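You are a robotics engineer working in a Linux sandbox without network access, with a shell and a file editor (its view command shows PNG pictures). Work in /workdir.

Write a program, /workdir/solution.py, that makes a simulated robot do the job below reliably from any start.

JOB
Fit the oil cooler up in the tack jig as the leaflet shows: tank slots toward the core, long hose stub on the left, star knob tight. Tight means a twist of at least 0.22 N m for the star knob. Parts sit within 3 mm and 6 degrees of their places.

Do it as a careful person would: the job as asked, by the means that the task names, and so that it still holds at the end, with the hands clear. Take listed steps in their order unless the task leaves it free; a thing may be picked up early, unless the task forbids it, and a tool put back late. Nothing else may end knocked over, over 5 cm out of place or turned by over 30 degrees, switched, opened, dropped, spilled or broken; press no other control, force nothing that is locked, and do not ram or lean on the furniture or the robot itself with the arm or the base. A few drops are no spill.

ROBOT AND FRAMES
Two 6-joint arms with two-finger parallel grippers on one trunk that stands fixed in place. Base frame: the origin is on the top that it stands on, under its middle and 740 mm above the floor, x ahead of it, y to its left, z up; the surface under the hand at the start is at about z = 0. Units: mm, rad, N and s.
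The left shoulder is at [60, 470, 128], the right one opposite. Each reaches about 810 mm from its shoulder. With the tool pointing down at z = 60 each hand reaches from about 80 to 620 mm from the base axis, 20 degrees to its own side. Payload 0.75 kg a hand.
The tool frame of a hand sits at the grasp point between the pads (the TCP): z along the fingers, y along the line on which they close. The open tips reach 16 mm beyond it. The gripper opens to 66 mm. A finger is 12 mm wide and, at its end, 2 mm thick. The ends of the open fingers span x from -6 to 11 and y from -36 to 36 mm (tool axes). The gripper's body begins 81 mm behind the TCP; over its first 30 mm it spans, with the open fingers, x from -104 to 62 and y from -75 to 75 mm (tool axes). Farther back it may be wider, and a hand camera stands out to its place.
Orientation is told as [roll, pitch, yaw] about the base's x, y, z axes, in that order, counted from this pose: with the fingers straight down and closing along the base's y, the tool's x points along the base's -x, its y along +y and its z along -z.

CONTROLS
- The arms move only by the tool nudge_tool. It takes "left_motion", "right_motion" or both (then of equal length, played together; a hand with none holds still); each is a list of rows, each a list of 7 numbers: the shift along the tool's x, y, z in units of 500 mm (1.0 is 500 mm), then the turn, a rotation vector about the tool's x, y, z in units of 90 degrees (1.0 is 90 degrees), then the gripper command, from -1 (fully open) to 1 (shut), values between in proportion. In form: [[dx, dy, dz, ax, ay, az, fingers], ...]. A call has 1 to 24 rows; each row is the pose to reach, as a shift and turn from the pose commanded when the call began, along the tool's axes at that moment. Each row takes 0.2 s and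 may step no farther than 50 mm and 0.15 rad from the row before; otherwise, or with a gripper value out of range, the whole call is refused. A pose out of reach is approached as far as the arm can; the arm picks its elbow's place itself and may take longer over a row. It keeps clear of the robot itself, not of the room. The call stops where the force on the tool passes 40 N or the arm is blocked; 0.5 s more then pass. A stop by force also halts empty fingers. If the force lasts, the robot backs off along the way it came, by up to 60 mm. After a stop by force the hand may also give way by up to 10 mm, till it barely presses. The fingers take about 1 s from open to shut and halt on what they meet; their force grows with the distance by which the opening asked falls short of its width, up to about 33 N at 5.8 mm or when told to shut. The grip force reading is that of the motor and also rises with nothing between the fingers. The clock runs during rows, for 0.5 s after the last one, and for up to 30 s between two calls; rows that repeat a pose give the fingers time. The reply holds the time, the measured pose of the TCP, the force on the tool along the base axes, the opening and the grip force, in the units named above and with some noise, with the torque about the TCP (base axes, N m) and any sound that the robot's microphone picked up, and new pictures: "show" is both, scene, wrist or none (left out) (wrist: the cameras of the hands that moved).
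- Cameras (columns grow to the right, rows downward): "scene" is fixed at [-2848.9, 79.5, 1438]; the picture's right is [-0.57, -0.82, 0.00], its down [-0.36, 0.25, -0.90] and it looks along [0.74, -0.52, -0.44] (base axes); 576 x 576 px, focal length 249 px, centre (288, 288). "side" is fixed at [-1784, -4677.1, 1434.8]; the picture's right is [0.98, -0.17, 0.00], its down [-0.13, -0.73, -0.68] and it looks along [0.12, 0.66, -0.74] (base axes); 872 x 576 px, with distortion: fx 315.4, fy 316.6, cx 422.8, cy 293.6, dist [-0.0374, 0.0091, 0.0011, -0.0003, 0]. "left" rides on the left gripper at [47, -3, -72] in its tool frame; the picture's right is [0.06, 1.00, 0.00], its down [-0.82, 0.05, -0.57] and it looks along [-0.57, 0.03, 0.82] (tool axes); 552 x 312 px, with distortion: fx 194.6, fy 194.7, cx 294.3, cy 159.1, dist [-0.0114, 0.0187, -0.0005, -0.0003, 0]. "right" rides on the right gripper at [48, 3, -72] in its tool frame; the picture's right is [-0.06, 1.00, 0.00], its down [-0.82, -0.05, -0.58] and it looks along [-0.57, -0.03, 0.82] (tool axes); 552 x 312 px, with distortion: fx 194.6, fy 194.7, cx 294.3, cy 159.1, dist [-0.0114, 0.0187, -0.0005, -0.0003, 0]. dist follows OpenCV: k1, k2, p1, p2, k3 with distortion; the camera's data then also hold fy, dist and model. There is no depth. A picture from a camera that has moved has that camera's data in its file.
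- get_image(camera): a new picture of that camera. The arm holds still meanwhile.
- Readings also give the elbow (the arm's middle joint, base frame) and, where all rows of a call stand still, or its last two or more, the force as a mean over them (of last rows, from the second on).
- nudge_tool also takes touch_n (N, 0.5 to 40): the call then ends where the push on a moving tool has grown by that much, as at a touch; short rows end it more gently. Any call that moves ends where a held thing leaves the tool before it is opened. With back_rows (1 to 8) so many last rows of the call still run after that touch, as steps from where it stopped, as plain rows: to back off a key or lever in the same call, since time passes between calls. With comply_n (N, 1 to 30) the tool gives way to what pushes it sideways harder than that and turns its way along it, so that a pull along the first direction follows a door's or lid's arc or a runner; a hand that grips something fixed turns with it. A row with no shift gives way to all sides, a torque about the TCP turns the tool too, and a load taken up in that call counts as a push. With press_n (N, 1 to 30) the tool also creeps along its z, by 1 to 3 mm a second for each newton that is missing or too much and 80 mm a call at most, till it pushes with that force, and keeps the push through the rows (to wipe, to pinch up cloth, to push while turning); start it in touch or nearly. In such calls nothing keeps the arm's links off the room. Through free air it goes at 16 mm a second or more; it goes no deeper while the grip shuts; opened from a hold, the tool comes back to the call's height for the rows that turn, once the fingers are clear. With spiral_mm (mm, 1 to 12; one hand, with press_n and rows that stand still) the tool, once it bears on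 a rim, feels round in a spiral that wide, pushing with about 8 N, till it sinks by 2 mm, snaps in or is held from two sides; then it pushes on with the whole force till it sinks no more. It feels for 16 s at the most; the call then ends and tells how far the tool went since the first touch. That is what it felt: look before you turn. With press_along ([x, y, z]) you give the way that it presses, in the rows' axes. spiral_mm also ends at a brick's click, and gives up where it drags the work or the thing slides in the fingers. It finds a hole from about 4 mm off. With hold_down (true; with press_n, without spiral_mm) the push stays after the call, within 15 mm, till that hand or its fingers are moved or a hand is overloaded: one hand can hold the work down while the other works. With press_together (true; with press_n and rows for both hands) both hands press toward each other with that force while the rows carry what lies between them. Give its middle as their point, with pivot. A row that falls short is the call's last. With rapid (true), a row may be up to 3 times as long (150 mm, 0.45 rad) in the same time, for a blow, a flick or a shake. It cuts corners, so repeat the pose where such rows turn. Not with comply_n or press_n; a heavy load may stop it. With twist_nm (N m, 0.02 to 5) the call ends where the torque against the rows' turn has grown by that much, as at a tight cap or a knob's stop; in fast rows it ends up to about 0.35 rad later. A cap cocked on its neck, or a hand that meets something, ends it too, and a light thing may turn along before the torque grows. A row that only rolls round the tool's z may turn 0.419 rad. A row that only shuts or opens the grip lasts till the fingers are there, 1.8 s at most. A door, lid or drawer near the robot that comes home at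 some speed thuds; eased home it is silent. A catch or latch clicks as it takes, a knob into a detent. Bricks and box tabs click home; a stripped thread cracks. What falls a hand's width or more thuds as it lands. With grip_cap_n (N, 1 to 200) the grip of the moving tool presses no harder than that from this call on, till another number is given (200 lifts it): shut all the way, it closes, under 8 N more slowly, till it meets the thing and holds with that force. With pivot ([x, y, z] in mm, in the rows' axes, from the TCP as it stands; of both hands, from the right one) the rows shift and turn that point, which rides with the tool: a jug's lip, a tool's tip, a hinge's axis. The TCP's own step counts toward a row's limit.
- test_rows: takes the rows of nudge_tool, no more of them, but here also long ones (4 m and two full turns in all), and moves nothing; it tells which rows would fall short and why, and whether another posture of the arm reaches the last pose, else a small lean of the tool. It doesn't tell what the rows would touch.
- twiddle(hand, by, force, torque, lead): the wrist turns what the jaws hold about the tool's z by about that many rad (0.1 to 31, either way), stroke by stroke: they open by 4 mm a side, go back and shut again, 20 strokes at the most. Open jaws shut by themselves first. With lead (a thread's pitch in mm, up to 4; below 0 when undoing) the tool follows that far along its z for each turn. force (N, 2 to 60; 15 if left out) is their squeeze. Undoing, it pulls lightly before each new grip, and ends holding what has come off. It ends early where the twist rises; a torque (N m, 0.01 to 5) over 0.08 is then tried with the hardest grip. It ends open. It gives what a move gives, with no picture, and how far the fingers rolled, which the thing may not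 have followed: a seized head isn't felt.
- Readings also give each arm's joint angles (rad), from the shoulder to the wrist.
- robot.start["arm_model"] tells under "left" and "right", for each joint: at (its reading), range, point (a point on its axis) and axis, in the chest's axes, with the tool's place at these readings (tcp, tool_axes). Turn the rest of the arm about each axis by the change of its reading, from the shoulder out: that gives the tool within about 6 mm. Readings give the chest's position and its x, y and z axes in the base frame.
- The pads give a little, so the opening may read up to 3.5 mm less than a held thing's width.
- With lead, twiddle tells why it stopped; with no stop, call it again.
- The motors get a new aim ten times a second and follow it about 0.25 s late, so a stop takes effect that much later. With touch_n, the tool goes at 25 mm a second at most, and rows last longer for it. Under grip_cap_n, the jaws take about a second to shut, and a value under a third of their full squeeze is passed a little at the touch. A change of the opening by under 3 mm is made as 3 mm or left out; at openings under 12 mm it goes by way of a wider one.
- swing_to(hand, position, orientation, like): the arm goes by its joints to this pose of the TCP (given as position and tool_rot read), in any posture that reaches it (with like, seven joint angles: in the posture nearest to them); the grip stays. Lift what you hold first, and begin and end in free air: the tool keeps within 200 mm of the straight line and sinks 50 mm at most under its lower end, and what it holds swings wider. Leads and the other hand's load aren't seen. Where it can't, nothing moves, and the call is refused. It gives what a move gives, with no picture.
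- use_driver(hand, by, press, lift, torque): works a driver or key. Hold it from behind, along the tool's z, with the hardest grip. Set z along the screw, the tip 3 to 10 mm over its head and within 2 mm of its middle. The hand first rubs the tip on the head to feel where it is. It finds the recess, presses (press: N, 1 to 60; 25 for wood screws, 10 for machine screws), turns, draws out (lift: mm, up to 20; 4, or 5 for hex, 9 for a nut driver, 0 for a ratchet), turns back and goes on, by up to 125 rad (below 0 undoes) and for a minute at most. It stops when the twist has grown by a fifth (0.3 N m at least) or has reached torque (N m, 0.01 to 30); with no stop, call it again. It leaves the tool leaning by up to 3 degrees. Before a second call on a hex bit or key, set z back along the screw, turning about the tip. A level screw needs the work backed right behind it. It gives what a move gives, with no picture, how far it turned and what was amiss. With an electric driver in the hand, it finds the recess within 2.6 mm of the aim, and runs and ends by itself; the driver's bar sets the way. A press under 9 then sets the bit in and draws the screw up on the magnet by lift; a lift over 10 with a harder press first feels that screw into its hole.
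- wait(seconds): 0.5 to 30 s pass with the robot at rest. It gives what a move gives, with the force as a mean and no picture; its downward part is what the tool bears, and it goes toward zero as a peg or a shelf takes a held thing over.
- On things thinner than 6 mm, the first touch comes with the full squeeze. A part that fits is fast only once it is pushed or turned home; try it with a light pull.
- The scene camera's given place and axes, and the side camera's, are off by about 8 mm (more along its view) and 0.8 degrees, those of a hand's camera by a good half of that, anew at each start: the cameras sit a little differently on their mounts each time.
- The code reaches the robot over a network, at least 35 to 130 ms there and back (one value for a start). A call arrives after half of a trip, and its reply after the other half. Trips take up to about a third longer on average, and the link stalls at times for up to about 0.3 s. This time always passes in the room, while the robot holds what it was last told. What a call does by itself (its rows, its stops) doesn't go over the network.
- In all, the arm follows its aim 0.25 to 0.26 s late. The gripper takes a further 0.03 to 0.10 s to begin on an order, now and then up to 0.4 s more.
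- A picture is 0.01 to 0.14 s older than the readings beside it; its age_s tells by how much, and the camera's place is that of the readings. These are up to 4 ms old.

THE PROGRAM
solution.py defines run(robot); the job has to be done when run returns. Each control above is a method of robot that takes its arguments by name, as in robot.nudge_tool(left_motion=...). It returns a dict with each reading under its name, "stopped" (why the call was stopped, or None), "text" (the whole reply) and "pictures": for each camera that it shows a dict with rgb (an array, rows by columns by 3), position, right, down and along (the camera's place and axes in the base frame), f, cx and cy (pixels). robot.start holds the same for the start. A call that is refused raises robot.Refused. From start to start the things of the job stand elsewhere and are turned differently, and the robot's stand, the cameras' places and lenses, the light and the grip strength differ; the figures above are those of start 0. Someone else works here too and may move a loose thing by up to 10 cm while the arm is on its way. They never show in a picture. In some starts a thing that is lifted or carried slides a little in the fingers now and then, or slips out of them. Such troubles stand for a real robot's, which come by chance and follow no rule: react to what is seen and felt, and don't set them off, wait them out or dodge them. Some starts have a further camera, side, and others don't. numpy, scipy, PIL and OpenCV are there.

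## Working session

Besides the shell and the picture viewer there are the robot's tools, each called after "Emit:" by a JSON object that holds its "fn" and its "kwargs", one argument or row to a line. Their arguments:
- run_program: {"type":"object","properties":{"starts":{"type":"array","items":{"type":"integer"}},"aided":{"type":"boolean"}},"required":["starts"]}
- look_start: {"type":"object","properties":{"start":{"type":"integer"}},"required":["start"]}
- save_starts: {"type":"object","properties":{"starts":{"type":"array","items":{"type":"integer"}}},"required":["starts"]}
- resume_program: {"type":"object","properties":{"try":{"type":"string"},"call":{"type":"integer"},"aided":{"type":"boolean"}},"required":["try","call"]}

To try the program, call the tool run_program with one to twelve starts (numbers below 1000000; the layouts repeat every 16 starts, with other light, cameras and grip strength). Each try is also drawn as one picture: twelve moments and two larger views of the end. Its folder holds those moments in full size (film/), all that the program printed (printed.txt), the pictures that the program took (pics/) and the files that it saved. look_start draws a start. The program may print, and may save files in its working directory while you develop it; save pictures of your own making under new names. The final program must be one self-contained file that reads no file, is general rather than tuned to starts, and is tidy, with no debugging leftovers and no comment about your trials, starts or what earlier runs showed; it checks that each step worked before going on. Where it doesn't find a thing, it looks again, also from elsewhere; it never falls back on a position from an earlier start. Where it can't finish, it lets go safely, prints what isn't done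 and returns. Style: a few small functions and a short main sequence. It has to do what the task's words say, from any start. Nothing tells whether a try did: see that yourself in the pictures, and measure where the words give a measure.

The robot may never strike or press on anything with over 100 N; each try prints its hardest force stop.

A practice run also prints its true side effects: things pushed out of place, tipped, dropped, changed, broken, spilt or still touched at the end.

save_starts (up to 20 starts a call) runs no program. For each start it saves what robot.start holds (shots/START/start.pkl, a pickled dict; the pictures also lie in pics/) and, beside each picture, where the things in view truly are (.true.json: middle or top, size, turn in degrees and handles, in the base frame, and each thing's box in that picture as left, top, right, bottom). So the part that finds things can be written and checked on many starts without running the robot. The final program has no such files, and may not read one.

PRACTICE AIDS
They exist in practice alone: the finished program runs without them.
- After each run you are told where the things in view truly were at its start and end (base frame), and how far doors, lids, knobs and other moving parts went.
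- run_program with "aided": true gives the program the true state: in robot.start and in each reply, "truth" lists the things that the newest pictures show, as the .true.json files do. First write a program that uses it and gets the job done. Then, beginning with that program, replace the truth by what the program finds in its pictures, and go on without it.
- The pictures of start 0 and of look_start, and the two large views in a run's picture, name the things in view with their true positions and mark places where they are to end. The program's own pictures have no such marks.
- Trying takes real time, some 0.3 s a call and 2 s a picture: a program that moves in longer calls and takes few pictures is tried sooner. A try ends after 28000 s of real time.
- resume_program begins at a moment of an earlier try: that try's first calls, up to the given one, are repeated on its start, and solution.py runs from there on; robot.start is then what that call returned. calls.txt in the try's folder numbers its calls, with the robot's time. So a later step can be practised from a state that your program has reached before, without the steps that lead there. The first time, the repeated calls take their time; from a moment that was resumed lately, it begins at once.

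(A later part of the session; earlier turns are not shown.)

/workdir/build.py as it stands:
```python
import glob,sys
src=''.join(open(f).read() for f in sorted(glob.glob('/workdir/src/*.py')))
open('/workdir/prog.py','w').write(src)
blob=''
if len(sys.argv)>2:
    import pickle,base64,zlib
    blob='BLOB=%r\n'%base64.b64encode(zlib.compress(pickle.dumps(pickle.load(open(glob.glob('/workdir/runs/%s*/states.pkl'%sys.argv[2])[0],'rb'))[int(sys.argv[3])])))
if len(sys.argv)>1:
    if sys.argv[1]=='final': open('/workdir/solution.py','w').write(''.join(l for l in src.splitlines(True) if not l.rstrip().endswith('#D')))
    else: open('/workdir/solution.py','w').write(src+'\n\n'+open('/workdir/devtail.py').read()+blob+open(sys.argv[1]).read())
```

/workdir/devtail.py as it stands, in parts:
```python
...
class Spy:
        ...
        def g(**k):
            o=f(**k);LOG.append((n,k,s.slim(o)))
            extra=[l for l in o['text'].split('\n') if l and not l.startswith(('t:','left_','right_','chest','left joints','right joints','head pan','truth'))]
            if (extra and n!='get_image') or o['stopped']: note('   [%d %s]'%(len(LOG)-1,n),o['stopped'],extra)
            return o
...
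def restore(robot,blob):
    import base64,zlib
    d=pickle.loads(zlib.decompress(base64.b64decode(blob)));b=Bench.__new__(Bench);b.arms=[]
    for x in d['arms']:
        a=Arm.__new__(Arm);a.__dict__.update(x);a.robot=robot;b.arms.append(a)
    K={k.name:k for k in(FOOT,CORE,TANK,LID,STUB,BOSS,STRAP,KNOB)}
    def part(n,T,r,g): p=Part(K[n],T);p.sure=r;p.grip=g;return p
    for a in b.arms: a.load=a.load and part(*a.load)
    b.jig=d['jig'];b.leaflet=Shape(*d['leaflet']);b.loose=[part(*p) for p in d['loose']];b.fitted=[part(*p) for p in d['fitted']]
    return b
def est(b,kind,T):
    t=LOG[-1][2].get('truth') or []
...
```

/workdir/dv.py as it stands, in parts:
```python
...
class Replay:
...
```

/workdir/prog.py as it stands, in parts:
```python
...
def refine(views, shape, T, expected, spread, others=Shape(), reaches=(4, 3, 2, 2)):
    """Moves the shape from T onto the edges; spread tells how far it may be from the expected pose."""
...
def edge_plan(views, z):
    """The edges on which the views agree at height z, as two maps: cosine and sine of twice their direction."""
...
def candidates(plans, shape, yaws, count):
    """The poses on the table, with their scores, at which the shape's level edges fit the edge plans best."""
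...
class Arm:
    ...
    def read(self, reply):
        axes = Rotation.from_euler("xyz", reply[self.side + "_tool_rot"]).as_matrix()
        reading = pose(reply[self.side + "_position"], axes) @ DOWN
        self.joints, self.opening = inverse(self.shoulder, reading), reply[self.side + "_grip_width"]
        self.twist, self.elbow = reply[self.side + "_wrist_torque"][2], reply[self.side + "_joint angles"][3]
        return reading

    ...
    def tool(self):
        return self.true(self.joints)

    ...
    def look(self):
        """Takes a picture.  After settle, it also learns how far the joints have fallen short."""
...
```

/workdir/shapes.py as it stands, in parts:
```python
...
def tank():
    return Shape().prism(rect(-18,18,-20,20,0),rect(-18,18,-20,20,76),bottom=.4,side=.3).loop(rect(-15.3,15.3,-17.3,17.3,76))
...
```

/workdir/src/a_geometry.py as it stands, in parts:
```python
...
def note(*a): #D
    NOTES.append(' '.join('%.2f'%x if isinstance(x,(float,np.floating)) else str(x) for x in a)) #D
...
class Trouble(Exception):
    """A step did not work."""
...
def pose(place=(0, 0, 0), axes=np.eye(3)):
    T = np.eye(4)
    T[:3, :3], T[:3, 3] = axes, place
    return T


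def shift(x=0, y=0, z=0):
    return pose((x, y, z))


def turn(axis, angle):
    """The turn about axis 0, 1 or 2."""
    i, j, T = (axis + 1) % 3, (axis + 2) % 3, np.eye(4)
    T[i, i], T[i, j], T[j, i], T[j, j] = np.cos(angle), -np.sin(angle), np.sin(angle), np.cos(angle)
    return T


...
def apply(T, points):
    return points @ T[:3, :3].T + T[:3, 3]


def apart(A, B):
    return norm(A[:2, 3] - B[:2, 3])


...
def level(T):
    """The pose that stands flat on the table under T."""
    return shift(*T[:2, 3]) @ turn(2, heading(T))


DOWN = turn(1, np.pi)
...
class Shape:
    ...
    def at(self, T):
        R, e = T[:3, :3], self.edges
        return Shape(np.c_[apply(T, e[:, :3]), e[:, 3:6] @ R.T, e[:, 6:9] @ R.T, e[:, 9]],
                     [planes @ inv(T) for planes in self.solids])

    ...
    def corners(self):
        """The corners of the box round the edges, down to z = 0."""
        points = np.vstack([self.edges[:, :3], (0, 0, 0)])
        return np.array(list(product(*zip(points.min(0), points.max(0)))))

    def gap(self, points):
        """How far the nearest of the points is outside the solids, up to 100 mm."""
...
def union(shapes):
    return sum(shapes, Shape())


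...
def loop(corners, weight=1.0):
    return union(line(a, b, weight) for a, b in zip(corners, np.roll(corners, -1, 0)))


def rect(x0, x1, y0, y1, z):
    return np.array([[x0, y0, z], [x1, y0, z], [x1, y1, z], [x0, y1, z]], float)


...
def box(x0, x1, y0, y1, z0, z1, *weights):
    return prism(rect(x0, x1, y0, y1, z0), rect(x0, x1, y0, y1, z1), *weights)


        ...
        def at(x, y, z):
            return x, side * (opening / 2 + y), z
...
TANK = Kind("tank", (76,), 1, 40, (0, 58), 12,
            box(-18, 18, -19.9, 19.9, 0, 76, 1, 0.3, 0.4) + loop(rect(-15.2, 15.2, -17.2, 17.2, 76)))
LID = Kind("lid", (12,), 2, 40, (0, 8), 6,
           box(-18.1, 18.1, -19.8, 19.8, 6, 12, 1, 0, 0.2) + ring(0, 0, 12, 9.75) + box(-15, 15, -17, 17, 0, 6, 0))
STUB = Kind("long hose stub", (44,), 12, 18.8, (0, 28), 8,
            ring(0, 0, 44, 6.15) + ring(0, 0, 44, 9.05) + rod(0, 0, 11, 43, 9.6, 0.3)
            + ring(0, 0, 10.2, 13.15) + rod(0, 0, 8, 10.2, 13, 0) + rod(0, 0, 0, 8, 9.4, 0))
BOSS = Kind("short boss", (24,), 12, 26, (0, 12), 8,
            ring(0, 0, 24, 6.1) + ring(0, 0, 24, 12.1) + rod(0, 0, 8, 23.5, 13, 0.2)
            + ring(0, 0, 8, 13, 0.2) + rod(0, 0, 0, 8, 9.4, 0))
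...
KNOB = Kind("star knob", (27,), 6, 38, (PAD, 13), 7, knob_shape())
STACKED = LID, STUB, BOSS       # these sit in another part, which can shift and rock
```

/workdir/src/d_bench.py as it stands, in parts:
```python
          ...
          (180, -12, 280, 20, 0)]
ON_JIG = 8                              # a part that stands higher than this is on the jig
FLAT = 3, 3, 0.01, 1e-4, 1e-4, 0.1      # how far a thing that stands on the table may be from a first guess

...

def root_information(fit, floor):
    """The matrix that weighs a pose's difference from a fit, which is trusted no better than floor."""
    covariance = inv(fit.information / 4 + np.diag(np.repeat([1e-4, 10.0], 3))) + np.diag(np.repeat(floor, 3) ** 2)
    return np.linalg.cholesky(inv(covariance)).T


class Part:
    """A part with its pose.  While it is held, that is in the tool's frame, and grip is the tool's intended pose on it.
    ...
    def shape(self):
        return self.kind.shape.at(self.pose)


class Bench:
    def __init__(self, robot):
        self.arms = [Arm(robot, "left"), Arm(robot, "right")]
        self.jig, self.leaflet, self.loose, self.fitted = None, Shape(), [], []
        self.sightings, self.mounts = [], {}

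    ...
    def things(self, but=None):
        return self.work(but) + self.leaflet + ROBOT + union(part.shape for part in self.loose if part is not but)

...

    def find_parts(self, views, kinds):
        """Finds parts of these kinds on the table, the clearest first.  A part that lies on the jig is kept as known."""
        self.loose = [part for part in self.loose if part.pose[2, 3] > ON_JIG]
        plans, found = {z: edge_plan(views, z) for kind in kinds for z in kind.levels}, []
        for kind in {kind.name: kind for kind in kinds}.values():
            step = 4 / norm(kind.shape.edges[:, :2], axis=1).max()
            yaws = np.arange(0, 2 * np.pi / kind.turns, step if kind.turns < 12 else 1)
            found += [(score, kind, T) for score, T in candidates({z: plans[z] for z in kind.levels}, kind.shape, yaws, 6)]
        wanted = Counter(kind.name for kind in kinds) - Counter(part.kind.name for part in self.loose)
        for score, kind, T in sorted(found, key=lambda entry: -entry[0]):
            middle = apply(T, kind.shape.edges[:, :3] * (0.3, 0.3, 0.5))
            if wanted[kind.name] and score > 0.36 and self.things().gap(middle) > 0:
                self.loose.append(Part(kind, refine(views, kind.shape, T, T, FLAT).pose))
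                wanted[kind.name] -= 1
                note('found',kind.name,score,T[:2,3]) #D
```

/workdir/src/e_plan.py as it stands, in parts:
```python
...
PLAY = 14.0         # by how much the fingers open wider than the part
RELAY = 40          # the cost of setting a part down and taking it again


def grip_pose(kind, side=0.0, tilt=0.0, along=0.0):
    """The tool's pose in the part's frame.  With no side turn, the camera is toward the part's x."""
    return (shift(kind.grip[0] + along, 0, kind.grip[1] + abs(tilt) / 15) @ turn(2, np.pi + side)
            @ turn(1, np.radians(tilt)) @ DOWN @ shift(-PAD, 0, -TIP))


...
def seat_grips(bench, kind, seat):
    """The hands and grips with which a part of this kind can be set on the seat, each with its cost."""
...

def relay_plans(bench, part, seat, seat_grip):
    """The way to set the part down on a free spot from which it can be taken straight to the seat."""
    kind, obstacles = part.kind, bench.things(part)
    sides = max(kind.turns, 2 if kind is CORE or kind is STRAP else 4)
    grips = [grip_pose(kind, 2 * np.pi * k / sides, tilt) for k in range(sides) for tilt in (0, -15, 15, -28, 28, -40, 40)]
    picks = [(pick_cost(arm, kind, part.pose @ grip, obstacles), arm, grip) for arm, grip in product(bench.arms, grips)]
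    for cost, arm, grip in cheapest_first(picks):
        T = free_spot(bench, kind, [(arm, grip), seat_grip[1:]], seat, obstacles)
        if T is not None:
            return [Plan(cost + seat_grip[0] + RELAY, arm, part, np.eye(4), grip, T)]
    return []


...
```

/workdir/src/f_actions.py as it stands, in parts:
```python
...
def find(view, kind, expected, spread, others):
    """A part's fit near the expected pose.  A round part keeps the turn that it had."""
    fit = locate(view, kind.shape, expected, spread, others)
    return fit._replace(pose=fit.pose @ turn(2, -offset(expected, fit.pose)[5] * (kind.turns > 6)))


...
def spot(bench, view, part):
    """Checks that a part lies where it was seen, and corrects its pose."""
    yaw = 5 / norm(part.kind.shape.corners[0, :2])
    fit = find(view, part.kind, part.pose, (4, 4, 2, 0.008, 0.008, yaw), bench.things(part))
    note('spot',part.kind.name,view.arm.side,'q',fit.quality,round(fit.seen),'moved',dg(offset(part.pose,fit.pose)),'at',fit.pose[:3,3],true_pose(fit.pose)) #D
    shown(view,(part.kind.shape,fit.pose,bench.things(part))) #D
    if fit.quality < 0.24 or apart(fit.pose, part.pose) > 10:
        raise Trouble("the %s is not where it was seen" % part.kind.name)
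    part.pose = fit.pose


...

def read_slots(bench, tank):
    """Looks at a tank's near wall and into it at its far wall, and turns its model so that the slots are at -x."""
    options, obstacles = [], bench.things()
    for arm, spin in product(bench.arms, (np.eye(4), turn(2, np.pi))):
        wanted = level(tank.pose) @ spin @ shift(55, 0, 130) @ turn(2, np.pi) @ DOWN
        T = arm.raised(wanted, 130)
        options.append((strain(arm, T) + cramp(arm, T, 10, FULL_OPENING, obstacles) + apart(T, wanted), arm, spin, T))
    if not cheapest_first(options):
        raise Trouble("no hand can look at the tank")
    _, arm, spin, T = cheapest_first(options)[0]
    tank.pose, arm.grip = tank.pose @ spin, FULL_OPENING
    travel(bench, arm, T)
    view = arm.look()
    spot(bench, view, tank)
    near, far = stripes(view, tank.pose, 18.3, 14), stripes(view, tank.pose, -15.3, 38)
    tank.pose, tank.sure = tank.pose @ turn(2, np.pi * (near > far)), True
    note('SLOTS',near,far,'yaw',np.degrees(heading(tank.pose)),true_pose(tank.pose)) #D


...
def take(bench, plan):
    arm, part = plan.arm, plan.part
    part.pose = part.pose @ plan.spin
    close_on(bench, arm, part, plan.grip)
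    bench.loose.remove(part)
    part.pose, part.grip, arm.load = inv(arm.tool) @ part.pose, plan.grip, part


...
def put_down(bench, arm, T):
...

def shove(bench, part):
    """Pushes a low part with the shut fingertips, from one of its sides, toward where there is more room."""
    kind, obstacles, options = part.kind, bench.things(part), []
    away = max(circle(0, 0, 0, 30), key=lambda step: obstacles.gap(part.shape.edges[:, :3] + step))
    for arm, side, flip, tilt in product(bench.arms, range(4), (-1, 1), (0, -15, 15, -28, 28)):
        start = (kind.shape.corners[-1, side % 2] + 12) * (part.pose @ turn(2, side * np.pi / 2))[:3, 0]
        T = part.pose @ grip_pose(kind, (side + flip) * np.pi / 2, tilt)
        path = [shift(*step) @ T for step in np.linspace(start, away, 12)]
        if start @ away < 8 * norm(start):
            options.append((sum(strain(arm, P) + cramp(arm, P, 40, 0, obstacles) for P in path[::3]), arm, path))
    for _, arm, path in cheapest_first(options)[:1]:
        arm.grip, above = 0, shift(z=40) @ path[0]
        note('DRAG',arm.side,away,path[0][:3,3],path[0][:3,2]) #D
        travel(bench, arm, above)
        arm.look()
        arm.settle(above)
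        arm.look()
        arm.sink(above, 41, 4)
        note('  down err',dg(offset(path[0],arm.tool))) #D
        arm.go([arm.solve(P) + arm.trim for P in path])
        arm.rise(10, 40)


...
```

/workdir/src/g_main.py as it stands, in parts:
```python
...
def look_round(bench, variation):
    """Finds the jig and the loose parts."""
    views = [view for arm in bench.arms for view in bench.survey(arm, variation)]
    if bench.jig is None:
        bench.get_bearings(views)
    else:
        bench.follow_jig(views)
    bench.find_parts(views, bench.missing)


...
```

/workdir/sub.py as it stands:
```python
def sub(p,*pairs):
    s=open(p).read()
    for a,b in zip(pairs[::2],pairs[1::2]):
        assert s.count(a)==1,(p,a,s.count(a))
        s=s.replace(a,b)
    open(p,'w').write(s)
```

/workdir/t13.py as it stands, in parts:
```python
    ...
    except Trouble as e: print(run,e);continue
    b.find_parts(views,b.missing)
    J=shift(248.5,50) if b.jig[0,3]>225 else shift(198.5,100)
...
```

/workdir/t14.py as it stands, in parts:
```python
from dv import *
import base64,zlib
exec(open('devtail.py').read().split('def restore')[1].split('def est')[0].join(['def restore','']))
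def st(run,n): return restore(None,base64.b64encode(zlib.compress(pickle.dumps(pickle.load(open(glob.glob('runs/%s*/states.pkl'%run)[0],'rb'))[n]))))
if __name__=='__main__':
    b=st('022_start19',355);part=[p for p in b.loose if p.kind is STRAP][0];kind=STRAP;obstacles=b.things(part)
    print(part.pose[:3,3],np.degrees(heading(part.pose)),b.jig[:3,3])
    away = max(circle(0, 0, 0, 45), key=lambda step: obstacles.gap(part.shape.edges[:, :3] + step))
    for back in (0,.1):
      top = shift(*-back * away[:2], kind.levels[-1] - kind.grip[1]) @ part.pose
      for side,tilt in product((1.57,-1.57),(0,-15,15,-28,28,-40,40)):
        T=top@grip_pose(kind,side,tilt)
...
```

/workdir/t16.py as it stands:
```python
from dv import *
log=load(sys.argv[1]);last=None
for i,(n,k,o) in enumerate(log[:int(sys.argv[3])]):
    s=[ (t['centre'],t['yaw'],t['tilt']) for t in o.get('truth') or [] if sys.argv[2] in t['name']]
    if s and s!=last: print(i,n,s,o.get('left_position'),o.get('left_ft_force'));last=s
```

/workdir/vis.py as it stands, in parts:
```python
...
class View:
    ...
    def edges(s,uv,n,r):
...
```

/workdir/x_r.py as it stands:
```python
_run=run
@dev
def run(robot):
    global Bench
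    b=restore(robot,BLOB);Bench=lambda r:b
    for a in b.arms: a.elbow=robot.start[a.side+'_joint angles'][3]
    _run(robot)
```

View /workdir/tmp/m.png

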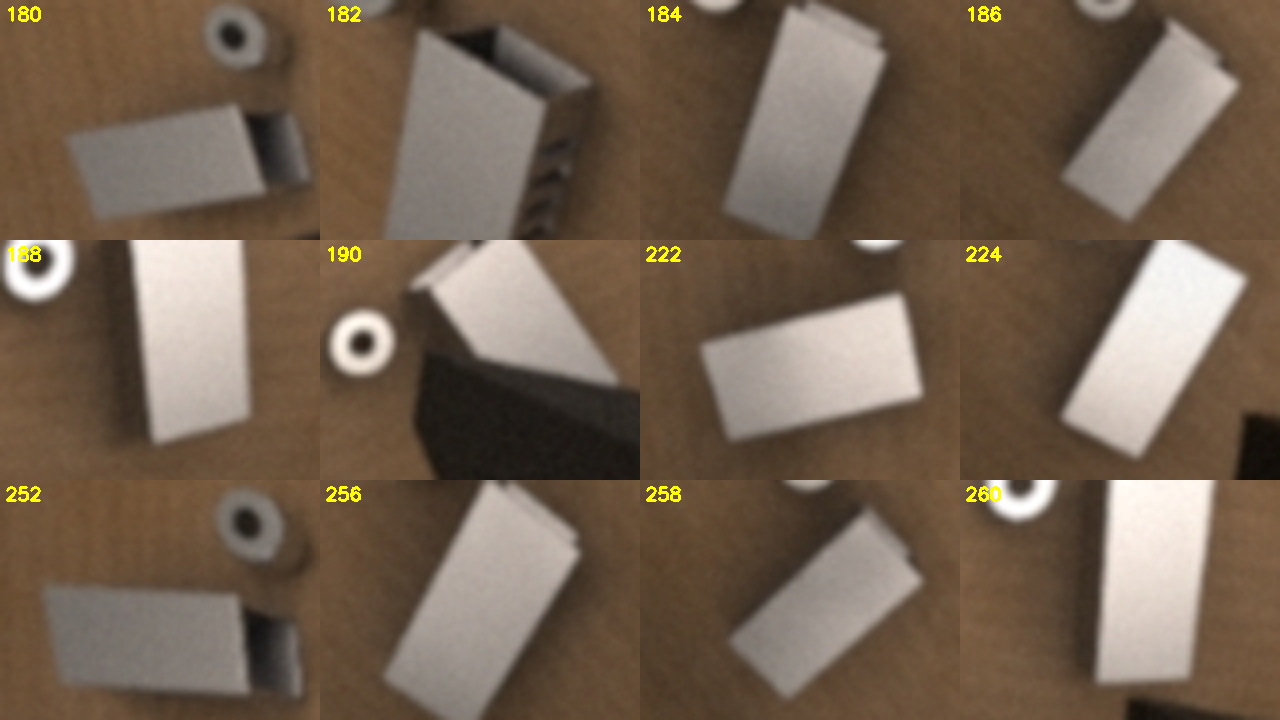

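```bash
cd /workdir && export OMP_NUM_THREADS=1 OPENBLAS_NUM_THREADS=1 && python3 - <<'E'
from sub import sub
sub('src/a_geometry.py','''            box(-18, 18, -19.9, 19.9, 0, 76, 1, 0.3, 0.4) + loop(rect(-15.2, 15.2, -17.2, 17.2, 76)))
''','''            box(-18, 18, -19.9, 19.9, 0, 76, 1, 0.3, 0.4)
            + union(loop(rect(-15.2, 15.2, -17.2, 17.2, z)) for z in (0, 76)))
''','''STACKED = LID, STUB, BOSS       # these sit in another part, which can shift and rock
''','''STACKED = LID, STUB, BOSS       # these sit in another part, which can shift and rock

# The two ways in which a tank may lie on its side, each with its level.
FALLEN = [(shift(-38, 0, z / 2) @ turn(1, np.pi / 2) @ turn(2, k * np.pi / 2), (z,)) for k, z in enumerate((36, 40))]
''')
s=open('src/d_bench.py').read()
a=s.index('    def find_parts')
s=s[:a]+'''    def find_parts(self, views):
        """Finds the missing parts on the table, the clearest first.  A part that lies on the jig is kept as known."""
        self.loose = [part for part in self.loose if part.on_jig]
        wanted = Counter(self.missing) - Counter(part.kind for part in self.loose)
        guesses = [guess for kind in wanted for guess in part_guesses(views, kind)]
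        for score, kind, T, rest in sorted(guesses, key=lambda guess: -guess[0]):
            middle = apply(T @ rest, kind.shape.edges[:, :3] * (0.3, 0.3, 0.5))
            if wanted[kind] and score > 0.36 and self.things().gap(middle) > 0:
                self.loose.append(Part(kind, refine(views, kind.shape.at(rest), T, T, FLAT).pose @ rest))
                wanted[kind] -= 1
                note('found',kind.name,score,T[:2,3],rest[2,3]) #D
'''
open('src/d_bench.py','w').write(s)
sub('src/d_bench.py','''def root_information''','''def part_guesses(views, kind):
    """Where a part of this kind may be: a score, the kind, a pose on the table and how the part rests on that."""
    for rest, levels in [(np.eye(4), kind.levels)] + FALLEN * (kind is TANK):
        shape, plans = kind.shape.at(rest), {z: edge_plan(views, z) for z in levels}
        step = 4 / norm(shape.edges[:, :2], axis=1).max() if kind.turns < 12 else 1
        for score, T in candidates(plans, shape, np.arange(0, 2 * np.pi / kind.turns, step), 6):
            yield score, kind, T, rest


def root_information''',
'''ON_JIG = 8                              # a part that stands higher than this is on the jig
''','',
'''        return self.kind.shape.at(self.pose)
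''','''        return self.kind.shape.at(self.pose)

    @property
    def on_jig(self):
        return apply(self.pose, self.kind.shape.corners)[:, 2].min() > 8
''','''        self.sightings, self.mounts = [], {}''','''        self.sightings, self.mounts, self.last_taken = [], {}, np.eye(4)''')
sub('src/e_plan.py','''def relay_plans(bench, part, seat, seat_grip):
    """The way to set the part down on a free spot from which it can be taken straight to the seat."""
''','''def relay_plans(bench, part, seat, seat_grip):
    """The way to set the part down upright on a free spot from which it can be taken straight to the seat."""
''','''    grips = [grip_pose(kind, 2 * np.pi * k / sides, tilt) for k in range(sides) for tilt in (0, -15, 15, -28, 28, -40, 40)]
''','''    grips = [grip_pose(kind, 2 * np.pi * k / sides, tilt) for k in range(sides) for tilt in TILTS]
''','''RELAY = 40          # the cost of setting a part down and taking it again
''','''RELAY = 40          # the cost of setting a part down and taking it again
TILTS = 0, -15, 15, -28, 28, -40, 40, -52, 52       # degrees
''','if part.pose[2, 3] > ON_JIG]','if part.on_jig]')
sub('src/f_actions.py','''    yaw = 5 / norm(part.kind.shape.corners[0, :2])
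    fit = find(view, part.kind, part.pose, (4, 4, 2, 0.008, 0.008, yaw), bench.things(part))
''','''    up, radius = abs(part.pose[2, :3]), norm(part.kind.shape.corners[0, :2])
    fit = find(view, part.kind, part.pose, np.r_[4 - 2 * up, 0.008 + 5 / radius * up], bench.things(part))
''','''    bench.loose.remove(part)
''','''    bench.loose.remove(part)
    bench.last_taken = part.pose
''','''def shove(bench, part):''','''def stand_up(bench, tank):
    """Stands a fallen tank up, if it can on the end that lies nearer to where the hand took it before."""
    seat, ends = bench.seat(), (tank.pose, tank.pose @ shift(z=TANK.levels[-1]) @ DOWN)
    for end, grip in product(sorted(ends, key=lambda T: apart(T, bench.last_taken)), seat_grips(bench, TANK, seat)[:1]):
        tank.pose = end
        for plan in relay_plans(bench, tank, seat, grip):
            note('PLAN stand',plan.arm.side,plan.cost,'tilt %.0f'%np.degrees(np.arcsin(-plan.grip[2,0])),plan.goal[:3,3],end[:3,3]) #D
            take(bench, plan)
            put_down(bench, plan.arm, plan.goal)
            return


def shove(bench, part):''','TILTS' if 0 else 'range(4), (-1, 1), (0, -15, 15, -28, 28))','range(4), (-1, 1), TILTS[:5])')
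sub('src/g_main.py','bench.find_parts(views, bench.missing)','bench.find_parts(views)',
'''        read_slots(bench, tank)
''','''        if tank.pose[2, 2] < 0.5:
            stand_up(bench, tank)
            raise Trouble("a tank had fallen over")
        read_slots(bench, tank)
''')
sub('t13.py','b.find_parts(views,b.missing)','b.find_parts(views)')
sub('devtail.py',"    return b\ndef est","    b.last_taken=max(b.arms,key=lambda a:a.tool[2,3]<250).tried[-1]\n    return b\ndef est")
E
python3 build.py; cat tmp/t10.out; sleep 200; cat tmp/t10.out; ls runs/029_start55/*.pkl
```

```text
runs/029_start55/log.pkl
```

```bash
cd /workdir && export OMP_NUM_THREADS=1 OPENBLAS_NUM_THREADS=1 && nproc; sleep 100; cat tmp/t10.out; cat > t17.py <<'E'
# scores of fallen-tank guesses in surveys
from t14 import *
run,n0=sys.argv[1],int(sys.argv[2])
r=Replay(run);b=st(run,n0)
for a in b.arms: a.robot=r
imgs=[i for i,l in enumerate(r.log) if l[0]=='get_image' and i>n0]
for first in map(int,sys.argv[3:]):
    views=[]
    for i in [i for i in imgs if i>first][:18]:
        side=r.log[i][1]['camera'];arm=b.arms[side=='right'];arm.wanted=None;arm.read(r.log[i-1][2]);r.i=i-1;views.append(arm.look())
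    print([(round(s,2),T[:2,3].round().tolist(),rest[2,3]) for s,k,T,rest in sorted(part_guesses(views,TANK),key=lambda g:-g[0])[:6]])
    b.find_parts(views)
    for p in b.loose:
        if p.kind is TANK: print(apply(p.pose,np.array([[0,0,38.]]))[0],p.pose[:3,2],p.pose[:3,0])
E
python3 t17.py 029_start55 155 155 194 230 266 302
```

```text
1Traceback (most recent call last):
  File "/workdir/t17.py", line 4, in <module>
    r=Replay(run);b=st(run,n0)
                    ~~^^^^^^^^
  File "/workdir/t14.py", line 4, in st
    def st(run,n): return restore(None,base64.b64encode(zlib.compress(pickle.dumps(pickle.load(open(glob.glob('runs/%s*/states.pkl'%run)[0],'rb'))[n]))))
                                                                                                    ~~~~~~~~~~~~~~~~~~~~~~~~~~~~~~~~~~~~^^^
IndexError: list index out of range
```

```bash
cd /workdir && export OMP_NUM_THREADS=1 OPENBLAS_NUM_THREADS=1 && for i in $(seq 50); do [ -f runs/029_start55/states.pkl ] && break; sleep 8; done; cat tmp/t10.out | tail -2;  python3 t17.py 029_start55 155 155 194 230 266 302
```

```text
t 1167.6 calls 639 cpu 421
51 19
[(np.float32(0.73), [422.0, -198.0], np.float64(20.0)), (np.float32(0.63), [424.0, -198.0], np.float64(18.0)), (np.float32(0.41), [678.0, -48.0], np.float64(20.0)), (np.float32(0.4), [596.0, 274.0], np.float64(18.0)), (np.float32(0.39), [678.0, 50.0], np.float64(18.0)), (np.float32(0.38), [592.0, 274.0], np.float64(20.0))]
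[ 422.21 -197.46   20.  ] [ 0.99  0.14 -0.  ] [-0.14  0.99  0.  ]
[(np.float32(0.75), [422.0, -198.0], np.float64(20.0)), (np.float32(0.62), [424.0, -198.0], np.float64(18.0)), (np.float32(0.41), [398.0, -182.0], np.float64(20.0)), (np.float32(0.4), [440.0, -176.0], np.float64(20.0)), (np.float32(0.4), [678.0, -46.0], np.float64(20.0)), (np.float32(0.4), [678.0, 182.0], np.float64(0.0))]
[ 422.61 -197.59   20.  ] [ 0.99  0.14 -0.  ] [-0.14  0.99  0.  ]
[(np.float32(0.74), [422.0, -198.0], np.float64(20.0)), (np.float32(0.64), [424.0, -198.0], np.float64(18.0)), (np.float32(0.41), [678.0, 50.0], np.float64(18.0)), (np.float32(0.41), [678.0, -52.0], np.float64(20.0)), (np.float32(0.4), [594.0, 274.0], np.float64(18.0)), (np.float32(0.39), [624.0, -42.0], np.float64(18.0))]
[ 422.51 -197.37   20.  ] [-0.99 -0.14  0.  ] [ 0.14 -0.99 -0.  ]
[(np.float32(0.74), [422.0, -198.0], np.float64(20.0)), (np.float32(0.63), [424.0, -198.0], np.float64(18.0)), (np.float32(0.41), [678.0, -48.0], np.float64(20.0)), (np.float32(0.39), [678.0, 50.0], np.float64(18.0)), (np.float32(0.39), [596.0, 274.0], np.float64(18.0)), (np.float32(0.38), [622.0, -42.0], np.float64(18.0))]
[ 422.45 -197.43   20.  ] [ 0.99  0.15 -0.  ] [-0.15  0.99  0.  ]
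[(np.float32(0.75), [422.0, -198.0], np.float64(20.0)), (np.float32(0.62), [422.0, -198.0], np.float64(18.0)), (np.float32(0.43), [678.0, -50.0], np.float64(20.0)), (np.float32(0.4), [440.0, -176.0], np.float64(20.0)), (np.float32(0.4), [398.0, -182.0], np.float64(20.0)), (np.float32(0.39), [678.0, -42.0], np.float64(18.0))]
[ 422.54 -197.51   20.  ] [ 0.99  0.14 -0.  ] [-0.14  0.99  0.  ]
```

```bash
cd /workdir && python3 build.py x_r.py 029_start55 155
```

```text
(no output)
```

Emit:
{"fn": "resume_program", "kwargs": {
  "try": "029_start55",
  "call": 155,
  "aided": true
}}

```text
start 55: the program ran to its end; ended at 1152 s after 507 calls; force stops 0; side effects: none; picture: runs/030_start55/film.png
truly, at the start (base frame, mm): small core middle [495.0, 425.0, 43.0], turned -131.0 degrees; hold-down strap middle [423.0, 105.0, 5.0], turned 134.0 degrees; foot plate middle [72.0, 170.0, 8.0], turned 117.0 degrees; slotted tank middle [304.0, 321.0, 38.0], turned 39.0 degrees; tank lid middle [507.0, 65.0, 6.0], turned -62.0 degrees; foot plate middle [428.0, -38.0, 8.0], turned 101.0 degrees; slotted tank middle [482.0, -191.0, 38.0], turned -81.0 degrees; long hose stub middle [253.0, 475.0, 22.0], turned -121.0 degrees; short threaded boss middle [397.0, -250.0, 12.0], turned 84.0 degrees; star knob middle [373.0, -315.0, 14.0], turned 12.0 degrees; tack jig middle [271.0, 50.0, 61.0], turned -90.0 degrees
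truly, at the end (base frame, mm): small core middle [249.0, 49.0, 55.0], turned 90.0 degrees; hold-down strap middle [423.0, 105.0, 5.0], turned 134.0 degrees; foot plate middle [248.0, 162.0, 20.0], turned 90.0 degrees; slotted tank middle [248.0, 149.0, 54.0], turned 90.0 degrees; tank lid middle [507.0, 65.0, 6.0], turned -62.0 degrees; foot plate middle [248.0, -62.0, 20.0], turned -90.0 degrees; slotted tank middle [426.0, -198.0, 20.0], turned -82.0 degrees; tank lid middle [161.0, -63.0, 6.0], turned -109.0 degrees; long hose stub middle [253.0, 475.0, 22.0], turned -121.0 degrees; short threaded boss middle [397.0, -250.0, 12.0], turned 84.0 degrees; star knob middle [373.0, -315.0, 14.0], turned 12.0 degrees; wide fin middle [247.0, -495.0, 5.0], turned -90.0 degrees; wide fin middle [332.0, -495.0, 5.0], turned -90.0 degrees; narrow fin middle [407.0, -495.0, 5.0], turned -90.0 degrees; long bar middle [460.0, -495.0, 5.0], turned -90.0 degrees; long bar middle [505.0, -495.0, 5.0], turned -90.0 degrees
Trouble: a tank had fallen over.
Trouble: a tank had fallen over.
Trouble: a tank had fallen over.
Trouble: a tank had fallen over.
Trouble: a tank had fallen over.
Trouble: a tank had fallen over.
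Trouble: a tank had fallen over.
Trouble: a tank had fallen over.
Trouble: a tank had fallen over.
Trouble: a tank had fallen over.
Trouble: a tank had fallen over.
Trouble: a tank had fallen over.
Trouble: a tank had fallen over.
Trouble: a tank had fallen over.
Not done: fitting the tank, fitting the lid, fitting the lid, fitting the long hose stub, fitting the short boss, fitting the strap, fitting the star knob, tightening the star knob.
t None calls 508 cpu 309
```

```bash
cd /workdir && export OMP_NUM_THREADS=1 OPENBLAS_NUM_THREADS=1 && grep -v "found [^t]" runs/030_start55/notes.txt | head -34 | cut -c1-200; python3 t16.py 030_start55 "slotted" 130 | cut -c1-150 | awk 'NR>3' | head -30
```

```text
#39 follow [np.float64(0.429969969055528), np.float64(0.4301196999110042)] [ 0.2  0.2 -0.  -0.   0.  -0.1]
#39 found tank 0.74 [ 422. -198.] 20.00
#39 TROUBLE a tank had fallen over
#75 follow [np.float64(0.4224114392478238), np.float64(0.42202101356837063)] [ 0.  -0.1 -0.  -0.   0.  -0.1]
#75 found tank 0.72 [ 422. -198.] 20.00
#75 TROUBLE a tank had fallen over
#111 follow [np.float64(0.4235208571151561), np.float64(0.42330234818769297)] [ 0.  -0.2 -0.  -0.   0.   0.1]
#111 found tank 0.75 [ 422. -198.] 20.00
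#111 TROUBLE a tank had fallen over
#147 follow [np.float64(0.43868189948532865), np.float64(0.437335593589363)] [-0.   0.1 -0.  -0.   0.  -0.1]
#147 found tank 0.74 [ 422. -198.] 20.00
#147 TROUBLE a tank had fallen over
#183 follow [np.float64(0.4314435451239397), np.float64(0.42929400749896857)] [ 0.   0.1 -0.  -0.   0.  -0. ]
#183 found tank 0.73 [ 422. -198.] 20.00
#183 TROUBLE a tank had fallen over
#219 follow [np.float64(0.43032788623757884), np.float64(0.42907709084551265)] [ 0.1 -0.2 -0.  -0.   0.   0.1]
#219 found tank 0.75 [ 422. -198.] 20.00
#219 TROUBLE a tank had fallen over
#255 follow [np.float64(0.44457529780574306), np.float64(0.442477555409642)] [-0.2  0.2 -0.  -0.   0.  -0.1]
#255 found tank 0.73 [ 422. -198.] 20.00
#255 TROUBLE a tank had fallen over
#291 follow [np.float64(0.43600193257536707), np.float64(0.43411856555989936)] [ 0.1  0.  -0.  -0.   0.   0. ]
#291 found tank 0.73 [ 422. -198.] 20.00
#291 TROUBLE a tank had fallen over
#327 follow [np.float64(0.42844946024535496), np.float64(0.42632407889079477)] [ 0.  -0.1 -0.  -0.   0.   0.1]
#327 found tank 0.76 [ 422. -198.] 20.00
#327 TROUBLE a tank had fallen over
#363 follow [np.float64(0.4185659817055367), np.float64(0.4148626618526303)] [-0.1  0.1 -0.  -0.   0.  -0.1]
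#363 found tank 0.73 [ 422. -198.] 20.00
#363 TROUBLE a tank had fallen over
#399 follow [np.float64(0.44690568458642377), np.float64(0.4438524514825337)] [-0.   0.1 -0.  -0.   0.   0.1]
#399 found tank 0.75 [ 422. -198.] 20.00
#399 TROUBLE a tank had fallen over
#435 follow [np.float64(0.4175144681965331), np.float64(0.41485776693938897)] [ 0.2 -0.2 -0.  -0.   0.   0. ]
```

```bash
cd /workdir && ls && cat src/e_plan.py
```

```text
__pycache__
ba.py
build.py
crop.py
devtail.py
dv.py
est.py
h1.py
h2.py
hd.py
kin.py
mont.py
mv.py
old
pics
prog.py
runs
shapes.py
shots
show.py
slips.py
sm.py
solution.py
src
start0
sub.py
t1.py
t10.py
t11.py
t12.py
t13.py
t14.py
t15.py
t16.py
t17.py
t2.py
t3.py
t4.py
t5.py
t6.py
t7.py
t8.py
t9.py
tmp
tr.py
vis.py
x_a.py
x_all.py
x_k.py
x_r.py
x_spiral.py
x_survey.py
x_sw.py


# ---------------------------------------------------------------- choosing the hand and the grip

# spin: a turn that leaves the part alike.  grip: the tool's pose on the part.  goal: where the part is set down.
Plan = namedtuple("Plan", "cost arm part spin grip goal")
PLAY = 14.0         # by how much the fingers open wider than the part
RELAY = 40          # the cost of setting a part down and taking it again
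TILTS = 0, -15, 15, -28, 28, -40, 40, -52, 52       # degrees


def grip_pose(kind, side=0.0, tilt=0.0, along=0.0):
    """The tool's pose in the part's frame.  With no side turn, the camera is toward the part's x."""
    return (shift(kind.grip[0] + along, 0, kind.grip[1] + abs(tilt) / 15) @ turn(2, np.pi + side)
            @ turn(1, np.radians(tilt)) @ DOWN @ shift(-PAD, 0, -TIP))


def lift_for(kind):
    """How far above its grip the hand has its fingertips well clear of the part."""
    return kind.levels[-1] - kind.grip[1] + 20


def strain(arm, T):
    """How awkward this pose is for the arm: stretched, wound up or tilted.  It cannot reach across the trunk."""
    q = arm.solve(T)
    if not arm.reaches(T) or (arm.sign * q[0] < -1.43 and norm(T[:2, 3] - arm.shoulder[:2]) > 420):
        return np.inf
    return 30 * max(1.1 - q[2], 0) + abs(q[5]) + np.degrees(np.arccos(min(-T[2, 2], 1))) / 2


def cramp(arm, T, rise, opening, obstacles):
    """How cramped the hand is while it comes down to T."""
    poses, points = [shift(z=z) @ T for z in np.linspace(0, rise, 3)], hand_points(opening)
    if not all(map(arm.reaches, poses)) or apply(T, points)[:, 2].min() < -1:
        return np.inf
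    gap = min(obstacles.gap(apply(P, points)) for P in poses)
    return 30 / gap if gap > 2 else np.inf


def pick_cost(arm, kind, T, obstacles):
    """The cost of taking a part with the hand at T.  A grip that has been tried before costs more."""
    again = sum(apart(T, P) < 15 and norm(T[:3, :3] - P[:3, :3]) < 0.2 for P in arm.tried)
    return strain(arm, T) + cramp(arm, T, lift_for(kind), kind.width + PLAY + 3, obstacles) + 10 * again ** 2


def cheapest_first(options):
    return sorted((option for option in options if option[0] < np.inf), key=lambda option: option[0])


def seat_grips(bench, kind, seat):
    """The hands and grips with which a part of this kind can be set on the seat, each with its cost."""
    tilts, places = (0,) if kind is KNOB else (0, -12, 12), (24, -24) if kind is CORE else (0,)
    grips, obstacles = [grip_pose(kind, 0, *choice) for choice in product(tilts, places)], bench.things()
    return cheapest_first(
        (2 * strain(arm, seat @ grip) + 2 * cramp(arm, seat @ grip, kind.depth + 20, kind.width + 6, obstacles), arm, grip)
        for arm, grip in product(bench.arms, grips))


def direct_plans(part, seat, grips, obstacles):
    for (cost, arm, grip), k in product(grips, range(part.kind.turns)):
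        spin = turn(2, 2 * np.pi * k / part.kind.turns)
        cost += pick_cost(arm, part.kind, part.pose @ spin @ grip, obstacles) + apart(part.pose, seat) / 30
        yield Plan(cost, arm, part, spin, grip, seat)


def free_spot(bench, kind, hands, near, obstacles):
    """The handiest pose beside the jig in which each of the arms, with its grip, can hold a part; or None."""
    spots = [bench.jig @ shift(x, y) @ turn(2, k * np.pi / 4)
             for x, y, k in product((-130, -95, 140, 175, 210), np.arange(-240, 241, 40), range(8))]
    costs = [sum(strain(arm, T @ grip) for arm, grip in hands) + apart(T, near) / 30 for T in spots]
    for _, T in cheapest_first(zip(costs, spots)):
        if obstacles.gap(apply(T, kind.shape.edges[:, :3])) > 25 and all(
                cramp(arm, T @ grip, 120, kind.width + PLAY, obstacles) < 2 for arm, grip in hands):
            return T
    return None


def relay_plans(bench, part, seat, seat_grip):
    """The way to set the part down upright on a free spot from which it can be taken straight to the seat."""
    kind, obstacles = part.kind, bench.things(part)
    sides = max(kind.turns, 2 if kind is CORE or kind is STRAP else 4)
    grips = [grip_pose(kind, 2 * np.pi * k / sides, tilt) for k in range(sides) for tilt in TILTS]
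    picks = [(pick_cost(arm, kind, part.pose @ grip, obstacles), arm, grip) for arm, grip in product(bench.arms, grips)]
    for cost, arm, grip in cheapest_first(picks):
        T = free_spot(bench, kind, [(arm, grip), seat_grip[1:]], seat, obstacles)
        if T is not None:
            return [Plan(cost + seat_grip[0] + RELAY, arm, part, np.eye(4), grip, T)]
    return []


def choose(bench, parts, seat):
    """The cheapest way to bring one of these parts to the seat, or else to a spot on the way; or None."""
    grips = seat_grips(bench, parts[0].kind, seat)
    parts = [part for part in parts if part.on_jig] or parts
    plans = cheapest_first(plan for part in parts for plan in direct_plans(part, seat, grips, bench.things(part)))
    if grips and all(plan.cost > grips[0][0] + RELAY for plan in plans):
        plans += [plan for part in parts for plan in relay_plans(bench, part, seat, grips[0])]
    return min(plans, key=lambda plan: plan.cost, default=None)
```

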